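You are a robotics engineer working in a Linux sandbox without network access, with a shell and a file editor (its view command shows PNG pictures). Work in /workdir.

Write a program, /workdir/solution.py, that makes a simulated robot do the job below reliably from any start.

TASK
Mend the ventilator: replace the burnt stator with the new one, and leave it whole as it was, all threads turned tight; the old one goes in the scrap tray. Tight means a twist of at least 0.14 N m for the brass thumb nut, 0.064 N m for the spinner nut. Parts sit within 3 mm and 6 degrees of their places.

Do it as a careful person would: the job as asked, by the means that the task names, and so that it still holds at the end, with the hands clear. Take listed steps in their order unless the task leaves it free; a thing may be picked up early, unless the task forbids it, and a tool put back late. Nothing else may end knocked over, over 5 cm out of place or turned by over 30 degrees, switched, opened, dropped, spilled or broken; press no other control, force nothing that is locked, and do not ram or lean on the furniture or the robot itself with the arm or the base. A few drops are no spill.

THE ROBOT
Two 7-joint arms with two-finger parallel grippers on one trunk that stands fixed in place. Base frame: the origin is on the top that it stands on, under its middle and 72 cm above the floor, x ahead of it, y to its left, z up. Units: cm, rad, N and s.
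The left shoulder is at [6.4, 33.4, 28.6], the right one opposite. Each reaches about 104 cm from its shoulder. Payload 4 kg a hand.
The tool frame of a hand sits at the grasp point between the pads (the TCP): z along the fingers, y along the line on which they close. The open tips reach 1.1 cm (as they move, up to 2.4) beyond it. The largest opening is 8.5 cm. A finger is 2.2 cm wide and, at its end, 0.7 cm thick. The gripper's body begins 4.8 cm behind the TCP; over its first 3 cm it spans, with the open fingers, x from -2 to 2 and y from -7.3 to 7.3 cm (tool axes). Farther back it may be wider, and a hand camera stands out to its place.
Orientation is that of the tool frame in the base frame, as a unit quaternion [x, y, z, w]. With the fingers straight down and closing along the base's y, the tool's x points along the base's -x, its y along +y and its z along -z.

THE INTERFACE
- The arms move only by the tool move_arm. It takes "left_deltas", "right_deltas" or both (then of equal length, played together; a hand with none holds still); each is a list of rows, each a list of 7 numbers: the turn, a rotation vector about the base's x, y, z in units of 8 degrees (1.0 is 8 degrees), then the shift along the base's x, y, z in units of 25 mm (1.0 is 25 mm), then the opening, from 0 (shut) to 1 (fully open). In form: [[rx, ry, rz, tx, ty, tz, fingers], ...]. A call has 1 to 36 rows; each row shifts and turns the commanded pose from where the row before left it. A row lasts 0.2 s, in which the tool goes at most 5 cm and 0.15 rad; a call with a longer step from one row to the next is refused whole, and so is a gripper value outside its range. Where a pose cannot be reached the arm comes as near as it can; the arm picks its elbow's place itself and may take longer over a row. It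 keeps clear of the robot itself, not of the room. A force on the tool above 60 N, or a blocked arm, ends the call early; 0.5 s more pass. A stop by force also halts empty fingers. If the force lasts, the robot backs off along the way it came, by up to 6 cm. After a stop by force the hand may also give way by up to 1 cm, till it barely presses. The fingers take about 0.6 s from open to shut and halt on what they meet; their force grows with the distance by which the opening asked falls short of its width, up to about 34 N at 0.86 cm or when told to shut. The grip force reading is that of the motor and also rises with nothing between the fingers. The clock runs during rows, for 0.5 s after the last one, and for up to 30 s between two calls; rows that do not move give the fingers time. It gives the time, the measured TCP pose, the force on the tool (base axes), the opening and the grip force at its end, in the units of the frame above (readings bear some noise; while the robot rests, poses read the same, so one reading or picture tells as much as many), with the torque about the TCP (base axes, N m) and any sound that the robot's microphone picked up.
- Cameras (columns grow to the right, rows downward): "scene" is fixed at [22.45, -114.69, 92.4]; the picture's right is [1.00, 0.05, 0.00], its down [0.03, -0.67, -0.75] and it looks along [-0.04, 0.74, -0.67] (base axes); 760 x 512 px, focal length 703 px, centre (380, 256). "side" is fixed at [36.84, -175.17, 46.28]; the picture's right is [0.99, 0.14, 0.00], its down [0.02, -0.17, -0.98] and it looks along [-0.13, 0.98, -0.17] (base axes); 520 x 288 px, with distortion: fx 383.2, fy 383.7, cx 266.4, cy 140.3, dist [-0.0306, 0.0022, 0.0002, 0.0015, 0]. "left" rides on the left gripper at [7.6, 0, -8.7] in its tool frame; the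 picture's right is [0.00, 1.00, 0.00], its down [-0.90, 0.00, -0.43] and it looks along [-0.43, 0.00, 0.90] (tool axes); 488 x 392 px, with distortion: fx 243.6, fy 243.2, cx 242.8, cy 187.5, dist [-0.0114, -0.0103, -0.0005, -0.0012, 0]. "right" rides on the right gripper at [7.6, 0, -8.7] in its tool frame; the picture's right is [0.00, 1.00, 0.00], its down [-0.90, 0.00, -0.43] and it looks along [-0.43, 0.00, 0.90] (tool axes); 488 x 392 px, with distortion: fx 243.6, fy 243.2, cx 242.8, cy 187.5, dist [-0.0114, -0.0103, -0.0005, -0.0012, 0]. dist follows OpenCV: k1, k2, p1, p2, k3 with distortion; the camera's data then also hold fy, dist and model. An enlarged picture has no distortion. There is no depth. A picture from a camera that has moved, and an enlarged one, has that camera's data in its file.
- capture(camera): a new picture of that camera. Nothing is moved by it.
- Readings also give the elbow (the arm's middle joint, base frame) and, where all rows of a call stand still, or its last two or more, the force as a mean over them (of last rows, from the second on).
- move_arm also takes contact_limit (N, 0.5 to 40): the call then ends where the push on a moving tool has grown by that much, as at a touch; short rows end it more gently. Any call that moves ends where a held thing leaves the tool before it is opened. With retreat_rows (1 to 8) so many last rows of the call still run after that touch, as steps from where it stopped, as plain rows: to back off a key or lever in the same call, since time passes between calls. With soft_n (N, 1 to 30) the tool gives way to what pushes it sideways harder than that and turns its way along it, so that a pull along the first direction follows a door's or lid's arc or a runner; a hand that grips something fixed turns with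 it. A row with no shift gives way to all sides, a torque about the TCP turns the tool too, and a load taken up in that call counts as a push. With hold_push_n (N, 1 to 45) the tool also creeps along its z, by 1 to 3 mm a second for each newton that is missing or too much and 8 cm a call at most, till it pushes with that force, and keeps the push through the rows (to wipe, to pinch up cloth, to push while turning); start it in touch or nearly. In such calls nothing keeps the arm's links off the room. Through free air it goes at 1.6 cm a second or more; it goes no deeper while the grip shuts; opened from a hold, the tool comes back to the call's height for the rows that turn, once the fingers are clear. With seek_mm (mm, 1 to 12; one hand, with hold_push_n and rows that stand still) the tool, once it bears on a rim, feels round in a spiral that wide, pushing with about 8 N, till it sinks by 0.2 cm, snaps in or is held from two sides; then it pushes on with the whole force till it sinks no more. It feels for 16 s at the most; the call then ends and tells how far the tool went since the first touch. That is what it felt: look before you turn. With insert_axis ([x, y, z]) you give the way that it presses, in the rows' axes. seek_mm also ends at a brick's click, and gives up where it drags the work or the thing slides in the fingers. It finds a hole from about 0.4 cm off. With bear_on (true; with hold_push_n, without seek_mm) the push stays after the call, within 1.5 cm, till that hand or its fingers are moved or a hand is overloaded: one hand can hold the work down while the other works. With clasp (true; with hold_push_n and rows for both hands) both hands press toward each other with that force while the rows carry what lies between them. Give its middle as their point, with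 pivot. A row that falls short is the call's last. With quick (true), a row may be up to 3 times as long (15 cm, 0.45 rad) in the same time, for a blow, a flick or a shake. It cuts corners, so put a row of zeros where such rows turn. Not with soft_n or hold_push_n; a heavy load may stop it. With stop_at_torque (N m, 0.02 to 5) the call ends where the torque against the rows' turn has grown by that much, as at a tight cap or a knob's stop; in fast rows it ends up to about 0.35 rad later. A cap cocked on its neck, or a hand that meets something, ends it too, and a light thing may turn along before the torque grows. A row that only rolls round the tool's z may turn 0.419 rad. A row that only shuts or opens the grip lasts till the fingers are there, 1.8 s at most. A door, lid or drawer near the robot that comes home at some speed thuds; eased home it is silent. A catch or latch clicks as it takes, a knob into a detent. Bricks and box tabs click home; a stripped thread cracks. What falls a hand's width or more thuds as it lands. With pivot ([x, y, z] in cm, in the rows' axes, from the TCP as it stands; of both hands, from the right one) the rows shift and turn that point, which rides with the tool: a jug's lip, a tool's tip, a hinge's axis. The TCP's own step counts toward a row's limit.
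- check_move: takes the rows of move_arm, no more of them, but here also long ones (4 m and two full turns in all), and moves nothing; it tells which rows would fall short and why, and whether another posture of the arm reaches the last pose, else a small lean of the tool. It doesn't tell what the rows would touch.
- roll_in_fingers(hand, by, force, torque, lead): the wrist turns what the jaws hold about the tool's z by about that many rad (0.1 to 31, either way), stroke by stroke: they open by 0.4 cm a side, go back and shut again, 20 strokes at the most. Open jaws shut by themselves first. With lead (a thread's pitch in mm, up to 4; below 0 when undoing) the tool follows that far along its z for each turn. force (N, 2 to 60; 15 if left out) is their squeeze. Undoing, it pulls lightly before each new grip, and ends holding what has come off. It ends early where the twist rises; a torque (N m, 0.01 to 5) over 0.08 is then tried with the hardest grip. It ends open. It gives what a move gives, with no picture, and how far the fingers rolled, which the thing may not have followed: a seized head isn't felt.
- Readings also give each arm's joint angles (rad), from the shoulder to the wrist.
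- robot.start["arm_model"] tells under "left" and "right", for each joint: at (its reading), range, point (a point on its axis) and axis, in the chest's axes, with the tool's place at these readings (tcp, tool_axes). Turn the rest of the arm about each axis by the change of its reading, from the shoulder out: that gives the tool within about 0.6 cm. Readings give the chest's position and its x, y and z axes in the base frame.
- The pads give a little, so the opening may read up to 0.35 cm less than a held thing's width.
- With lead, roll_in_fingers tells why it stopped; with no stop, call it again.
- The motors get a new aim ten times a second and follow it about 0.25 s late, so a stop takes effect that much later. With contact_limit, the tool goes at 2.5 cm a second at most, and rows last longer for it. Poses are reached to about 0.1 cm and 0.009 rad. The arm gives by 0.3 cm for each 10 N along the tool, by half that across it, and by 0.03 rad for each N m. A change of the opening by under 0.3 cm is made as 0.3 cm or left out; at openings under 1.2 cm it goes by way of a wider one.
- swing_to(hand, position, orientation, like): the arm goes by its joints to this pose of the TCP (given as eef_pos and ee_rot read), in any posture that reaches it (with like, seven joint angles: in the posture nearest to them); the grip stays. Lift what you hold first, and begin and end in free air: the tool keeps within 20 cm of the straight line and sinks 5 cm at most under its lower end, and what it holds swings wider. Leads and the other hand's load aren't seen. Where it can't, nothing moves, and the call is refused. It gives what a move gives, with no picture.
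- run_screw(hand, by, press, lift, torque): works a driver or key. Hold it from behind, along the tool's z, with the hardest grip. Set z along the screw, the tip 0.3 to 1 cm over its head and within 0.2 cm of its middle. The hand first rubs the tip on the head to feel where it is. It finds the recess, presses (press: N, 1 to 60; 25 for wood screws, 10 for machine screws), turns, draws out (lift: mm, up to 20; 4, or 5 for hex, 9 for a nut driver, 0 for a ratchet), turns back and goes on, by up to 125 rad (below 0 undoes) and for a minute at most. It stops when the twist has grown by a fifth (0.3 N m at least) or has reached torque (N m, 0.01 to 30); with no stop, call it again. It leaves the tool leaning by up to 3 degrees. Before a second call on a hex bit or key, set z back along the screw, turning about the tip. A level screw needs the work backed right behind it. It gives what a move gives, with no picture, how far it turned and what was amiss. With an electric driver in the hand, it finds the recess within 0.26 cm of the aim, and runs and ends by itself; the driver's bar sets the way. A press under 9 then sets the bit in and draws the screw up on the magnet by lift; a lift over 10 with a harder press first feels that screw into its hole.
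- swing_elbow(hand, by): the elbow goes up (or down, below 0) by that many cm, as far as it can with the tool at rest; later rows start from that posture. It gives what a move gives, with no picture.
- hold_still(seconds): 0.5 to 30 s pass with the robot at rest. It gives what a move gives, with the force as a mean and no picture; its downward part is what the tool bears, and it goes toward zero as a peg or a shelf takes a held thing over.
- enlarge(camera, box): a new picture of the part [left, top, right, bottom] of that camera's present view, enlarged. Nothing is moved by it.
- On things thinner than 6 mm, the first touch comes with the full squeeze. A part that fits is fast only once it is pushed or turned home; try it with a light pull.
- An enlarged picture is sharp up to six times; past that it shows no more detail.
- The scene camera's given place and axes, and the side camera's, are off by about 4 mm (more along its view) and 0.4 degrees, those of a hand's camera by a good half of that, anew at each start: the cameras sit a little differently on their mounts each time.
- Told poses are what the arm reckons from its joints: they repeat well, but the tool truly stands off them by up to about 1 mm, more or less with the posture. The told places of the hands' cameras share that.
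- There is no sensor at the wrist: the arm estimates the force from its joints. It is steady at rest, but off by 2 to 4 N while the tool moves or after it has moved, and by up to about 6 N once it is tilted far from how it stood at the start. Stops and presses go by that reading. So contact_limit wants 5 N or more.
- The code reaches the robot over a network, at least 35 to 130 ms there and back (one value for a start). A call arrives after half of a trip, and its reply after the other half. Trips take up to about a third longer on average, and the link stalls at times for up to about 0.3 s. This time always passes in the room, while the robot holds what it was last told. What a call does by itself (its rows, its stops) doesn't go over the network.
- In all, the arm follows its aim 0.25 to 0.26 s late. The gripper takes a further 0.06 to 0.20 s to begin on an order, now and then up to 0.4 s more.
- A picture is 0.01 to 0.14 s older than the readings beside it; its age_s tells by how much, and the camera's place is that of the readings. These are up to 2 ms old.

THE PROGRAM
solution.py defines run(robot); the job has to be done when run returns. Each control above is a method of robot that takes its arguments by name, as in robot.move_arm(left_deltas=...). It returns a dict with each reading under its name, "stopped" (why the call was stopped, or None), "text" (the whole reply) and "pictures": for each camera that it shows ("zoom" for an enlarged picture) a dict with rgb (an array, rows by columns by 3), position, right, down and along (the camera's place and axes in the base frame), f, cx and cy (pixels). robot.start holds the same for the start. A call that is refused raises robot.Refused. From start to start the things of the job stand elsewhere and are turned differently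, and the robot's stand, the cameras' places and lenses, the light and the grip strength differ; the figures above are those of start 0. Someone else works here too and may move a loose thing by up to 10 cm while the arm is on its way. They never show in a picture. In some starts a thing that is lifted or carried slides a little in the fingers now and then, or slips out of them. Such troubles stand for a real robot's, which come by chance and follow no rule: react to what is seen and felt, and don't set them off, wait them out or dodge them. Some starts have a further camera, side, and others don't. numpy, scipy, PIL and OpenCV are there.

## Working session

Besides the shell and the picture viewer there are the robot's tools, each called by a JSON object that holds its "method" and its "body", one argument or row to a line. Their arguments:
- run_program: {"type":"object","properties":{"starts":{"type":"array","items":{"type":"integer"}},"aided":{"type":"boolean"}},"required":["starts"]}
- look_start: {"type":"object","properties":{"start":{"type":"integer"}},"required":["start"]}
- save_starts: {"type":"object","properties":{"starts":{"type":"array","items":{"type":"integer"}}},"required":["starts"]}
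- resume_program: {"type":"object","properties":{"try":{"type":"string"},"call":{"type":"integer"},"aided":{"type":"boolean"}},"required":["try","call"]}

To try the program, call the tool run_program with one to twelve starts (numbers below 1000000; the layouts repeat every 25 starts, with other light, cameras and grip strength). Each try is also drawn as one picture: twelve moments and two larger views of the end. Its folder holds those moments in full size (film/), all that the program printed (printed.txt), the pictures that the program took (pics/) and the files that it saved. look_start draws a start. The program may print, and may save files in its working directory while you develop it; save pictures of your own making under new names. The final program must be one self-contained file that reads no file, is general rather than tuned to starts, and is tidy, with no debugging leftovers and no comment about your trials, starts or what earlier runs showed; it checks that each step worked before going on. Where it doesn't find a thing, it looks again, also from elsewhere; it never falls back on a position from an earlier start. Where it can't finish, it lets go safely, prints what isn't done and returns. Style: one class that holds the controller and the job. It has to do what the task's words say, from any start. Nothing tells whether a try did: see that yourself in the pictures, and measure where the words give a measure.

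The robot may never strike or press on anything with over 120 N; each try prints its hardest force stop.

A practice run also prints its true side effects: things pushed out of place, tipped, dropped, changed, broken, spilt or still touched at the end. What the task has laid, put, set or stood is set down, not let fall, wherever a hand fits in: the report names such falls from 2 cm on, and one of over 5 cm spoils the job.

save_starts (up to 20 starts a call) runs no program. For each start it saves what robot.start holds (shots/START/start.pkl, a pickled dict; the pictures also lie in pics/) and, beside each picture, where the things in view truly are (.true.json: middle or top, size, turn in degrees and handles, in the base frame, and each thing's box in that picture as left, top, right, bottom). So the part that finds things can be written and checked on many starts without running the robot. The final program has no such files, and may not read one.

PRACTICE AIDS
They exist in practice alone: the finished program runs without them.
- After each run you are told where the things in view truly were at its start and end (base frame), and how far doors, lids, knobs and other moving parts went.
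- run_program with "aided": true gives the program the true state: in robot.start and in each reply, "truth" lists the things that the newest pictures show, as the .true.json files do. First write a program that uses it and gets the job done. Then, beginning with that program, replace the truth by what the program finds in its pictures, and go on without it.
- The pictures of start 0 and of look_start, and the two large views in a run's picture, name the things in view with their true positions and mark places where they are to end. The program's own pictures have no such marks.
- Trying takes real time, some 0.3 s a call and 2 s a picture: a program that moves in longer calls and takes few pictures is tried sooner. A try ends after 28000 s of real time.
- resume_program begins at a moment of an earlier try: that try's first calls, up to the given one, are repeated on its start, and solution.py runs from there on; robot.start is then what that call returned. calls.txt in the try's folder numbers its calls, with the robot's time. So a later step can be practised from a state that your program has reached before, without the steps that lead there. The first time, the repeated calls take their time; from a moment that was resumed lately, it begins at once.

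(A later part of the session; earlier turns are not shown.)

```bash
cd /workdir && sed -n 1,480p solution.py
```

```text
"""Mend the ventilator: swap its burnt stator for the new one and build it up again.

Lengths are in cm and angles in degrees, unless a name or a comment says otherwise.
A pose is a place and a rotation matrix; a part's place is the middle of its underside.
"""
from collections import Counter
from contextlib import suppress
from functools import cache
from itertools import combinations, product
from types import SimpleNamespace

import cv2
import numpy as np
from scipy import ndimage
from scipy.optimize import least_squares, minimize
from scipy.sparse.csgraph import dijkstra
from scipy.spatial.transform import Rotation


class Mender:
    """The controller and the job."""

    HANDS = ("left", "right")
    UP = np.array([0.0, 0.0, 1.0])
    FULL_GAP, NUDGE_GAP, SQUEEZE = 8.5, 0.5, 0.25
    # The mast between the arms, as spheres: x, y, z, radius.
    MAST = np.array([(0, 0, 2.5, 5.2)]
                    + [(x, y, 9.8, 1.9) for x in (-8, -5, -2, 1, 4, 6.5) for y in (-1.7, 1.7)]
                    + [(-0.27 * (z - 10), 0, z, 2.3) for z in range(12, 80, 3)])
    BENCH_LOW, BENCH_HIGH, CELL = np.array([-30.0, -85.0]), np.array([45.0, 85.0]), 0.5

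    # The ventilator. seat: height of a part's underside when it is built in; width: between the
    # fingers; hold and floor: the height at which they take it and the lowest that they may reach;
    # period: the turn after which it looks the same; leans: how the hand may lean at the motor;
    # tilts: the greatest tilt that is looked for after a fall.
    PARTS = {kind: SimpleNamespace(**dict(zip(
        ("seat", "height", "radius", "width", "hold", "floor", "period", "leans", "tilts"), row))) for kind, row in {
        "spinner": (13.8, 2.3, 1.6, 3.2, 0.9, 0.25, 30, (0,), 180),
        "impeller": (10.4, 3.4, 9.4, 3.96, 3.1, 2.43, 360, (0, -18, 18), 90),
        "collar": (8.8, 1.4, 1.05, 2.12, 0.9, 0.22, 30, (0,), 90),
        "nut": (7.4, 1.8, 1.1, 2.2, 1.3, 0.69, 30, (0, 6, -6), 180),
        "shell": (5.2, 3.6, 4.9, 2.12, 3.1, 2.42, 180, (0,), 180),
        "stator": (2.15, 4.3, 4.9, 7.4, 2.0, 1.35, 90, (-60, -47), 90)}.items()}
    STACK = ("shell", "second nut", "first nut", "collar", "impeller", "spinner")
    # Holds on a part that lies anyhow: height on its axis, width, the bearings along which the fingers
    # may close (none: along the axis) and how far they may point off the axis.
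    HOLDS = {"spinner": [(0.65, 3.2, range(0, 180, 3), 180), (1.1, 2.3, (), 180)],
             "impeller": [(2.9, 3.96, range(0, 180, 3), 20)],
             "collar": [(0.7, 2.12, range(0, 180, 3), 180), (0.7, 1.4, (), 180)],
             "nut": [(1.25, 2.2, range(0, 180, 3), 180), (0.9, 1.8, (), 180)],
             "shell": [(2.8, 2.12, range(0, 180, 3), 35), (1.1, 7.36, range(-6, 99, 3), 90), (1.1, 7.36, (0, 90), 180)],
             "stator": [(2.2, 7.4, (0, 90), 180), (2.2, 4.3, (), 180)]}
    # Threads: turns from first catch to tight, rise per turn, the hand's sweep, twist to tighten in N m.
    THREADS = {"spinner": SimpleNamespace(turns=3.0, pitch=0.08, sweep=120.0, twist=0.11),
               "nut": SimpleNamespace(turns=6.0, pitch=0.1, sweep=96.0, twist=0.24)}
    STUDS = {"first nut": np.array([2.93, -2.93, 0.0]), "second nut": np.array([-2.93, 2.93, 0.0])}
    BASE_TOP, STUD_TOP, SHAFT_TOP, CLEAR, TRAY_FLOOR = 2.3, 8.8, 13.8, 15.2, 0.4
    BLADE_GAP, KEY_PLAY = 42.0, 21.0
    # Edges to be seen, as upright prisms: x, y, radius, bottom, top and, if not round, the half
    # lengths of the straight sides. One without height is a hole's mouth or a flat disc; it faces
    # up, or down where its bottom is None.
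    SHAPES = {
        "spinner": [(0, 0, 1.55, -0.05, 1.33), (0, 0, 0.3, None, 0.0)],
        "impeller": [(0, 0, 2.0, 1.9, 3.4), (0, 0, 0.28, 3.4, 3.4)],
        "collar": [(0, 0, 1.05, 0.0, 1.4), (0, 0, 0.53, 1.4, 1.4), (0, 0, 0.53, None, 0.0)],
        "nut": [(0, 0, 1.03, 0.7, 1.8), (0, 0, 0.6, 0.0, 0.7), (0, 0, 0.33, 1.8, 1.8), (0, 0, 0.33, None, 0.0)],
        "shell": [(0, 0, 3.68, 0.0, 2.22), (0, 0, 1.08, 2.2, 3.6), (0, 0, 3.45, None, 0.0)]
                 + [(x, -x, *lug) for x in (-2.95, 2.95) for lug in ((0.73, 0.0, 2.2), (0.35, 2.2, 2.2), (0.35, None, 0.0))]
                 + [(2.4 * np.cos(angle), 2.4 * np.sin(angle), 0.44, 2.2, 2.2) for angle in np.radians(range(45, 405, 60))],
        "stator": [(0, 0, 0.64, 1.3, 3.11, 3.03, 3.03)] + [(x, y, 0.37, 3.11, 3.11) for x in (-2.93, 2.93) for y in (-2.93, 2.93)],
        "tray": [(0, 0, 1.2, 2.53, 2.53, 5.76, 5.76)],
        "base": [(0, 0, 0.05, 0.0, 2.3, 6.45, 7.47), (0, 0, 1.57, 13.8, 15.1), (0, 0, 2.0, 13.8, 13.8)]
                + [(x, y, 0.4, 2.35, 2.35) for x in (-5.32, 5.32) for y in (-6.33, 6.33)],
        "studs": [(x, -x, *rod) for x in (-2.95, 2.95) for rod in ((0.29, 5.3, 8.68), (0.2, 8.8, 8.8))]
                 + [(0, 0, 1.95, 5.55, 5.55), (0, 0, 0.7, 6.0, 6.0)],
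        "stud": [(0, 0, 0.29, 7.4, 8.7), (0, 0, 0.2, 8.8, 8.8), (0, 0, 0.74, 7.4, 7.4)],
        "shaft": [(0, 0, 0.4, 10.2, 12.4), (0, 0, 0.24, 12.4, 13.67), (0, 0, 0.15, 13.8, 13.8)]}
    DOME = (0.61, 1.76)  # the spinner's cap: height of its sphere's middle, and radius
    # tint and leeway: colour, as the difference from the bench's; shade: dark or bright; ring and level: where
    # on the thing that colour shows; beyond: the radius from which it no longer does; field: the radius
    # of a close look; sure: the least agreement with its edges that counts as seeing it.
    LOOKS = {kind: SimpleNamespace(**dict(zip(
        ("tint", "leeway", "shade", "ring", "level", "beyond", "field", "sure"), row))) for kind, row in {
        "spinner": ((-0.09, -0.39), (0.09, 0.14), 1, (0.0, 1.4), 1.3, 2.3, 3.2, 0.26),
        "impeller": ((-0.85, -0.53), (0.55, 0.3), 0, (0.0, 8.0), 1.3, 11.0, 4.4, 0.38),
        "collar": ((-0.11, -0.47), (0.12, 0.19), -1, (0.5, 1.0), 1.2, 1.7, 2.7, 0.4),
        "nut": ((0.06, 0.48), (0.19, 0.35), 0, (0.3, 1.0), 1.6, 1.7, 2.7, 0.36),
        "shell": ((-0.12, -0.48), (0.09, 0.14), 1, (0.0, 3.5), 2.0, 5.2, 6.4, 0.38),
        "burnt stator": ((-0.03, -0.42), (0.15, 0.19), -1, (2.4, 3.6), 3.2, 5.6, 6.4, 0.34),
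        "new stator": ((0.62, 0.35), (0.4, 0.5), 0, (2.3, 3.1), 3.9, 4.0, 6.4, 0.34),
        "tray": ((0.7, -0.5), (0.4, 0.3), 0, (0.0, 7.0), 1.6, 10.5, 12.0, 0.25)}.items()}

    class Slipped(Exception):
        """The part has left the fingers."""

    class Blocked(Exception):
        """The arm cannot get to a pose."""

    def __init__(self, robot):
        self.robot = robot
        self.now = robot.start
        chest = np.array(self.now["chest position"], float)
        self.arm = {}
        for hand, side in zip(self.HANDS, (1, -1)):
            model = robot.start["arm_model"][hand]
            axes = np.array(model["axis"], float)
            self.arm[hand] = SimpleNamespace(
                at=np.array(model["at"]), range=np.array(model["range"]),
                points=np.array(model["point"]) + chest,
                axes=axes / np.linalg.norm(axes, axis=1, keepdims=True),
                tcp=np.array(model["tcp"]) + chest,
                tool=Rotation.from_matrix(np.array(model["tool_axes"]).T).as_matrix(),
                side=side, home=(np.array([38.0, 55.0 * side, 32.0]), self.tool(34 * side)),
                aim=self.pose(hand), gap=self.now[hand + "_finger_gap"], mount=np.zeros(6), held=None, barred=[], trail=[],
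                tint=np.array([0.14, 0.56]))
        for hand, arm in self.arm.items():
            arm.resting = self.spheres(hand, self.postures(hand, arm.home[0][None], arm.home[1][None])[0])
        self.cells = self.grid(self.BENCH_LOW, self.BENCH_HIGH, self.CELL)
        self.bare = np.zeros(self.cells.shape[:2], bool)
        self.columns, self.sides, self.front = np.zeros((0, 4)), np.array([-43.0, 43.0]), self.BENCH_HIGH[0]
        self.things, self.seats, self.reserved, self.blades_at_first = {}, {}, {}, 0.0
        # Parts on their seats, nuts that may hold on their threads, nuts tightened, parts not known to stand well.
        self.built, self.fast, self.tight, self.lost, self.scrapped = set(), set(), set(), [], False
        self.worker, self.helper = self.HANDS

    # ------------------------------------------------------------------ geometry

    @staticmethod
    def spin(angle):
        """Rotation about the vertical; an array of angles gives an array of them."""
        return Rotation.from_rotvec(np.multiply.outer(angle, [0.0, 0.0, 1.0]), degrees=True).as_matrix()

    @staticmethod
    def heading(angle):
        return np.array([np.cos(np.radians(angle)), np.sin(np.radians(angle)), 0.0])

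    @staticmethod
    def bearing(vector):
        return float(np.degrees(np.arctan2(vector[1], vector[0])))

    @staticmethod
    def wrap(angle, period=360.0):
        return (angle + period / 2) % period - period / 2

    @classmethod
    def yaw(cls, pose):
        return cls.bearing(pose[1][:, 1]) - 90.0

    @staticmethod
    def compose(outer, inner):
        return outer[0] + outer[1] @ inner[0], outer[1] @ inner[1]

    @staticmethod
    def invert(pose):
        return -pose[1].T @ pose[0], pose[1].T

    @classmethod
    def tool(cls, yaw, lean=0.0):
        """Fingers down, camera toward yaw; the hand leans toward (+) or away from (-) the camera."""
        tip = Rotation.from_euler("y", lean, degrees=True).as_matrix()
        return cls.spin(yaw) @ tip @ np.diag([1.0, -1.0, -1.0])

    @staticmethod
    def tip(gap):
        """How far the finger tips reach beyond the TCP at this opening."""
        return float(np.sqrt(5.715 ** 2 - (gap / 2 - 0.49) ** 2) - 3.25)

    @staticmethod
    def kind(name):
        return name.split()[-1]

    def part(self, name):
        return self.PARTS[self.kind(name)]

    def middle(self, name, pose):
        return pose[0] + pose[1][:, 2] * self.part(name).height / 2

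    def depth(self, name, tilt):
        """How far a tilted part reaches below its middle, at the most."""
        part = self.part(name)
        return abs(np.cos(np.radians(tilt))) * part.height / 2 + abs(np.sin(np.radians(tilt))) * part.radius

    @staticmethod
    def tilt(pose):
        return float(np.degrees(np.arccos(np.clip(pose[1][2, 2], -1, 1))))

    def bulk(self, name, pose):
        """A part at a pose as spheres: their centres and their radii."""
        part = self.part(name)
        ring = [self.heading(angle) * (part.radius - part.height / 2) for angle in range(0, 360, 24)]
        return self.middle(name, pose) + (ring + [np.zeros(3)]) @ pose[1].T, np.full(len(ring) + 1, part.height / 2)

    # ------------------------------------------------------------------ arm model

    def pose(self, hand):
        return (np.array(self.now[hand + "_eef_pos"], float),
                Rotation.from_quat(self.now[hand + "_ee_rot"]).as_matrix())

    def joints(self, hand):
        return np.array(self.now[hand + "_joint angles"], float)

    def hand_yaw(self, hand):
        return self.yaw(self.arm[hand].aim) + 180.0

    def other(self, hand):
        return self.HANDS[1 - self.HANDS.index(hand)]

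    def chain(self, hand, q):
        """Tool poses, joint points and joint axes for a batch of postures."""
        arm = self.arm[hand]
        turn, shift = np.tile(np.eye(3), (len(q), 1, 1)), np.zeros((len(q), 3))
        points, axes = [], []
        for point, axis, angle in zip(arm.points, arm.axes, (q - arm.at).T):
            points.append(turn @ point + shift)
            axes.append(turn @ axis)
            step = Rotation.from_rotvec(axes[-1] * angle[:, None]).as_matrix()
            turn = step @ turn
            shift = np.einsum("nij,nj->ni", step, shift - points[-1]) + points[-1]
        return turn @ arm.tcp + shift, turn @ arm.tool, np.stack(points, 1), np.stack(axes, 1)

    def solve(self, hand, places, turns, seeds, rounds=25):
        """Postures for a batch of tool poses, and which of the poses they reach."""
        low, high = self.arm[hand].range.T + np.array([[0.05], [-0.05]])
        q = np.array(seeds, float)
        for _ in range(rounds):
            place, turn, points, axes = self.chain(hand, q)
            twist = Rotation.from_matrix(turns @ turn.transpose(0, 2, 1)).as_rotvec()
            error = np.hstack([places - place, 30 * twist])
            reached = np.linalg.norm(error, axis=1) < 0.1
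            if reached.all():
                break
            jacobian = np.concatenate([np.cross(axes, place[:, None] - points), 30 * axes], 2)
            for _ in range(2):
                square = jacobian.transpose(0, 2, 1) @ jacobian + 4 * np.eye(6)
                step = (jacobian @ np.linalg.solve(square, error[..., None]))[..., 0]
                jacobian[((q <= low) & (step < 0)) | ((q >= high) & (step > 0))] = 0.0
            step *= 0.4 / np.maximum(0.4, np.abs(step).max(1, keepdims=True))
            q = np.clip(q + step, low, high)
        return q, reached

    def spare(self, hand, q):
        """How far the joints are from their ends, in rad; the elbow's swivel can make up for the last one."""
        low, high = self.arm[hand].range.T
        return np.minimum(np.minimum(q - low, high - q)[:, :6].min(1), 1.2 - np.abs(np.sin(q[:, 1]) * q[:, 2]))

    def wrists(self, hand, places, turns):
        """The wrist's middle, seen from the shoulder, for a batch of tool poses."""
        arm = self.arm[hand]
        return places - np.linalg.norm(arm.tcp - arm.points[5]) * turns[:, :, 2] - arm.points[1]

    def postures(self, hand, places, turns):
        """Elbow-up postures for a batch of tool poses, found from a straight, unturned arm."""
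        wrists = self.wrists(hand, places, turns)
        seeds = np.tile([0.0, 0.45, 0.0, 1.7, 0.0, 1.0, 0.0], (len(places), 1))
        seeds[:, 0] = np.arctan2(wrists[:, 1], wrists[:, 0]) * np.sign(self.arm[hand].axes[0, 2])
        _, turn, _, axes = self.chain(hand, seeds)
        swivel = Rotation.from_matrix(turns @ turn.transpose(0, 2, 1)).as_quat(canonical=True)
        seeds[:, 6] = np.clip(2 * np.arctan2((swivel[:, :3] * axes[:, 6]).sum(1), swivel[:, 3]), -3, 3)
        q, reached = self.solve(hand, places, turns, seeds)
        wound = np.flatnonzero(np.abs(q[:, 6]) > 2.99)
        if len(wound):
            seeds = q[wound] * [1, 1, 1, 1, 1, 1, -1]
            other, found = self.solve(hand, places[wound], turns[wound], seeds)
            better = found & (~reached[wound] | (np.abs(other[:, 2]) < np.abs(q[wound, 2])))
            q[wound[better]], reached[wound[better]] = other[better], True
        return q, reached

    def body(self, hand, q, gap):
        """Spheres round the hand and round the links, for a batch of postures."""
        half, tip = gap / 2, self.tip(gap)
        side = [(0, half + 0.4, tip - 1.1, 1.1), (0, half + 0.7, tip - 2.9, 1.3),
                (0, half + 1.5, tip - 4.9, 1.9), (0, 3.7 + 0.42 * half, tip - 7.4, 1.7),
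                (0, 5.0 + 0.22 * half, -9.0, 1.7), (6.0, 2.6, -15.6, 2.6)]
        balls = np.array(side + [(x, -y, z, r) for x, y, z, r in side]
                         + [(0, 0, -7.4, 2.8), (0, 0, -11, 4.0), (8.3, 0, -10.1, 2.1), (-4.3, 0, -11, 1.9),
                            (0, 0, -15, 4.2), (0, 0, -19, 4.4), (0, 0, -23, 4.4), (0, 0, -27, 4.8)])
        place, turn, points, _ = self.chain(hand, q)
        centres = place[:, None] + balls[:, :3] @ turn.transpose(0, 2, 1)
        along = np.linspace(0, 1, 7)[None, :, None]
        links = np.concatenate([points[:, a, None] * (1 - along) + points[:, b, None] * along
                                for a, b in ((1, 3), (3, 5))], 1)
        return (centres, balls[:, 3]), (links, np.repeat([6.0, 5.0], 7))

    def spheres(self, hand, q=None, gap=FULL_GAP):
        """The arm in these postures, or as it stands now, as spheres: x, y, z, radius."""
        if q is None:
            q, gap = self.joints(hand)[None], self.now[hand + "_finger_gap"]
        return np.vstack([np.c_[centres.reshape(-1, 3), np.tile(radii, len(q))]
                          for centres, radii in self.body(hand, q, gap)])

    def load(self, hand, q):
        """Spheres round the held part, for a batch of postures."""
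        held = self.arm[hand].held
        centres, radii = self.bulk(held.name, held.pose)
        place, turn = self.chain(hand, q)[:2]
        return place[:, None] + centres @ turn.transpose(0, 2, 1), radii

    @staticmethod
    def apart(centres, radii, balls):
        distance = np.linalg.norm(centres[:, :, None] - balls[:, :3], axis=3)
        return (distance - radii[:, None] - balls[:, 3]).min((1, 2))

    @staticmethod
    def above(centres, radii, columns):
        """Least distance from spheres to upright columns (x, y, radius, top)."""
        out = np.linalg.norm(centres[:, :, None, :2] - columns[:, :2], axis=3) - columns[:, 2]
        over = centres[:, :, None, 2] - columns[:, 3]
        distance = np.hypot(np.maximum(out, 0), np.maximum(over, 0)) + np.minimum(np.maximum(out, over), 0)
        return (distance - radii[:, None]).min((1, 2))

    def outline(self, name):
        """A known thing as upright columns: x, y, radius, top."""
        kind, (place, turn) = self.kind(name), self.things[name]
        if turn[2, 2] < 0.999:
            centres, radii = self.bulk(name, (place, turn))
            return np.c_[centres[:, :2], radii, centres[:, 2] + radii]
        if kind == "base":
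            shape = [(x, y, 2.2, self.BASE_TOP) for x in (-4.6, -1.5, 1.5, 4.6) for y in (-5.6, -2.8, 0, 2.8, 5.6)]
        elif kind == "rotor":
            shape = [(0, 0, 3.7, 6.0), (0, 0, 0.5, self.SHAFT_TOP)]
            shape += [(*stud[:2], 0.5, self.STUD_TOP) for stud in self.STUDS.values()]
        elif kind == "tray":
            shape = [(*(self.spin(side) @ [6.6, along, 0])[:2], 0.7, 2.5)
                     for side in (0, 90, 180, 270) for along in np.arange(-6.4, 6.5, 1.6)] + [(0, 0, 6.5, -2.0)]
        elif kind == "stator":
            shape = [(0, 0, 3.7, 4.3)] + [(x, y, 1.3, 3.2) for x in (-2.5, 2.5) for y in (-2.5, 2.5)]
        else:
            part = self.part(name)
            shape = [(0, 0, part.radius, min(part.height, 2.3)), (0, 0, part.width / 2, part.height)]
        shape = np.array(shape, float)
        return np.c_[place[:2] + shape[:, :2] @ turn[:2, :2].T, shape[:, 2], place[2] + shape[:, 3]]

    def obstacles(self, skip=()):
        """Columns for the arms' feet, for known things and for whatever else stands on the bench."""
        feet = [(*arm.points[0, :2], 4.8, 30.0) for arm in self.arm.values()]
        return np.vstack([feet, self.columns] + [self.outline(name) for name in self.things if name not in skip])

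    def within_sides(self, places):
        return np.minimum(places[..., 1] - self.sides[0], self.sides[1] - places[..., 1])

    def within_edges(self, places):
        """How far these places lie from the nearest of the bench's front and side edges."""
        return np.minimum(self.front - places[..., 0], self.within_sides(places))

    def clearance(self, hand, q, gap, skip=(), rival=None):
        """Free room round the arm and its load for a batch of postures."""
        robot = np.vstack([self.MAST + [0, 0, 0, 0.7], self.spheres(self.other(hand)) if rival is None else rival])
        columns, room = self.obstacles(skip), []
        for batch in np.array_split(q, 1 + len(q) // 30):
            (centres, radii), (links, thick) = self.body(hand, batch, gap)
            own = np.linalg.norm(centres[:, :, None] - links[:, None, :3], axis=3) - radii[:, None] - thick[0]
            gaps = [self.above(centres, radii, columns), self.apart(centres, radii, robot),
                    self.apart(links, thick, robot), own.min((1, 2)) - 0.5,
                    (centres[:, :, 2] - radii).min(1) + 1.5, links[:, :, 0].min(1) + 12.0, 40.0 * (batch[:, 1] + 0.32),
                    (self.within_sides(centres) + 25.0 - radii).min(1)]
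            if self.arm[hand].held:
                gaps += [self.above(*self.load(hand, batch), columns), self.apart(*self.load(hand, batch), robot)]
            room.append(np.min(gaps, axis=0))
        return np.concatenate(room)

    def ease(self, hand, places, turns, gap, skip=(), rival=None, margin=0.3):
        """How well the arm can take each of these poses: 0 at best, minus infinity where it cannot."""
        ease = np.full(len(places), -np.inf)
        span = np.linalg.norm(self.wrists(hand, places, turns), axis=1)
        usable = (span > 26.0) & (span < 71.5)
        for place, turn in self.arm[hand].barred:
            usable &= (np.linalg.norm(places - place, axis=1) > 3.0) | (np.abs(turns - turn).max((1, 2)) > 0.2)
        index = np.flatnonzero(usable)
        if len(index):
            q, reached = self.postures(hand, places[index], turns[index])
            spare = self.spare(hand, q)
            room = self.clearance(hand, q, gap, skip, self.arm[self.other(hand)].resting if rival is None else rival)
            cost = (3.0 - np.minimum(room, 3.0)) + 3 * np.maximum(0.6 - spare, 0) + 0.15 * np.abs(q[:, 6])
            ease[index] = np.where(reached & (room > margin) & (spare > 0.12), -cost, -np.inf)
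        return ease

    # ------------------------------------------------------------------ motion

    @staticmethod
    def between(start, end, stride=4.0, sweep=8.4):
        """Evenly spaced poses on the straight way from one pose to another, without the first."""
        shift = end[0] - start[0]
        twist = Rotation.from_matrix(end[1] @ start[1].T).as_rotvec()
        count = int(max(1, np.ceil(np.linalg.norm(shift) / stride),
                        np.ceil(np.degrees(np.linalg.norm(twist)) / sweep)))
        return [(start[0] + shift * part, Rotation.from_rotvec(twist * part).as_matrix() @ start[1])
                for part in np.arange(1, count + 1) / count]

    def rows(self, hand, steps):
        """(place, turn, gap) steps as the argument that move_arm takes."""
        rows, (place, turn) = [], self.arm[hand].aim
        for new_place, new_turn, gap in steps:
            twist = Rotation.from_matrix(new_turn @ turn.T).as_rotvec(degrees=True)
            rows.append(np.r_[twist / 8, (new_place - place) / 2.5, np.clip(gap / self.FULL_GAP, 0, 1)].round(7).tolist())
            place, turn = new_place, new_turn
        return {hand + "_deltas": rows}

    def play(self, hand, steps, **options):
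        """Run (place, turn, gap) steps. Returns whether all of them were done."""
        arm = self.arm[hand]
        for first in range(0, len(steps), 36):
            start, chunk = arm.aim, steps[first:first + 36]
            self.now = self.robot.move_arm(**self.rows(hand, chunk), **options)
            arm.aim, arm.gap = chunk[-1][:2], chunk[-1][2]
            cut_short = bool(self.now["stopped"]) or "out of reach" in self.now["text"]
            if cut_short:
                arm.aim = self.stopped_at(hand, start[0], arm.aim[0])
            self.check_hold(hand)
            if cut_short:
                return False
        return True

    def stopped_at(self, hand, start, end):
        """The commanded pose after a call that ended early: on its line, as far as the tool got."""
        place, turn = self.pose(hand)
        way = (end - start) / max(np.linalg.norm(end - start), 1e-9)
        on_line = start + way * ((place - start) @ way)
        aimed = self.arm[hand].aim[1]
        if np.linalg.norm(on_line - place) > 0.3 or Rotation.from_matrix(aimed @ turn.T).magnitude() > 0.03:
            return place, turn
        return on_line, aimed

    def check_hold(self, hand):
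        """When the fingers have closed on the place where the part was, open them, rise and raise Slipped."""
        held = self.arm[hand].held
        if held and self.now[hand + "_finger_gap"] < self.arm[hand].gap + self.SQUEEZE / 2:
            self.release(hand)
            self.lose(held.name)
            self.things[held.name][0][2] = 0.0
            self.grip(hand, self.opening(held.width))
            self.shift(hand, 6.0 * self.UP, stride=1.5)
            raise self.Slipped(held.name)

    def lose(self, name):
        """Note that a part has to be looked for and may have to be righted."""
        self.built.discard(name)
        self.lost = [other for other in self.lost if other != name] + [name]

    def release(self, hand):
        """Book the held part as standing where the hand has it now."""
        arm = self.arm[hand]
        place, turn = self.compose(self.pose(hand), arm.held.pose)
        self.things[arm.held.name] = place, self.spin(self.yaw((place, turn)))
        arm.held = None

    def glide(self, hand, *poses, gap=None, stride=4.0, **options):
        """Straight moves through these poses."""
        arm = self.arm[hand]
        gap = arm.gap if gap is None else gap
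        steps, start = [], arm.aim
        for end in poses:
            steps += [(*pose, gap) for pose in self.between(start, end, stride)]
            start = end
        return self.play(hand, steps, **options)

    def shift(self, hand, by, **options):
        place, turn = self.arm[hand].aim
        return self.glide(hand, (place + by, turn), **options)

    def settle(self, hand, pose):
        """Creep onto a pose until the readings agree with it."""
        for _ in range(3):
            error = pose[0] - self.pose(hand)[0]
            if np.linalg.norm(error[:2]) < 0.045 or np.linalg.norm(error) > 0.4:
                break
            self.shift(hand, 0.8 * error)

    def grip(self, hand, gap):
        """Drive the fingers to an opening and return the opening that they reach."""
        self.play(hand, [(*self.arm[hand].aim, gap)])
        return self.now[hand + "_finger_gap"]

    def sweep(self, hand, start, end):
        """The postures on the way from one to another when all joints turn evenly."""
        fine = np.linspace(start, end, 12)
        length = np.linalg.norm(np.diff(self.chain(hand, fine)[0], axis=0), axis=1).sum()
        return np.linspace(start, end, 2 + int(max(length / 2.0, np.abs(end - start).max() / 0.12)))

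    def waypoints(self, hand, goal):
        """The present and the goal's posture, then some passed lately, between the two, near them and out in the open."""
```

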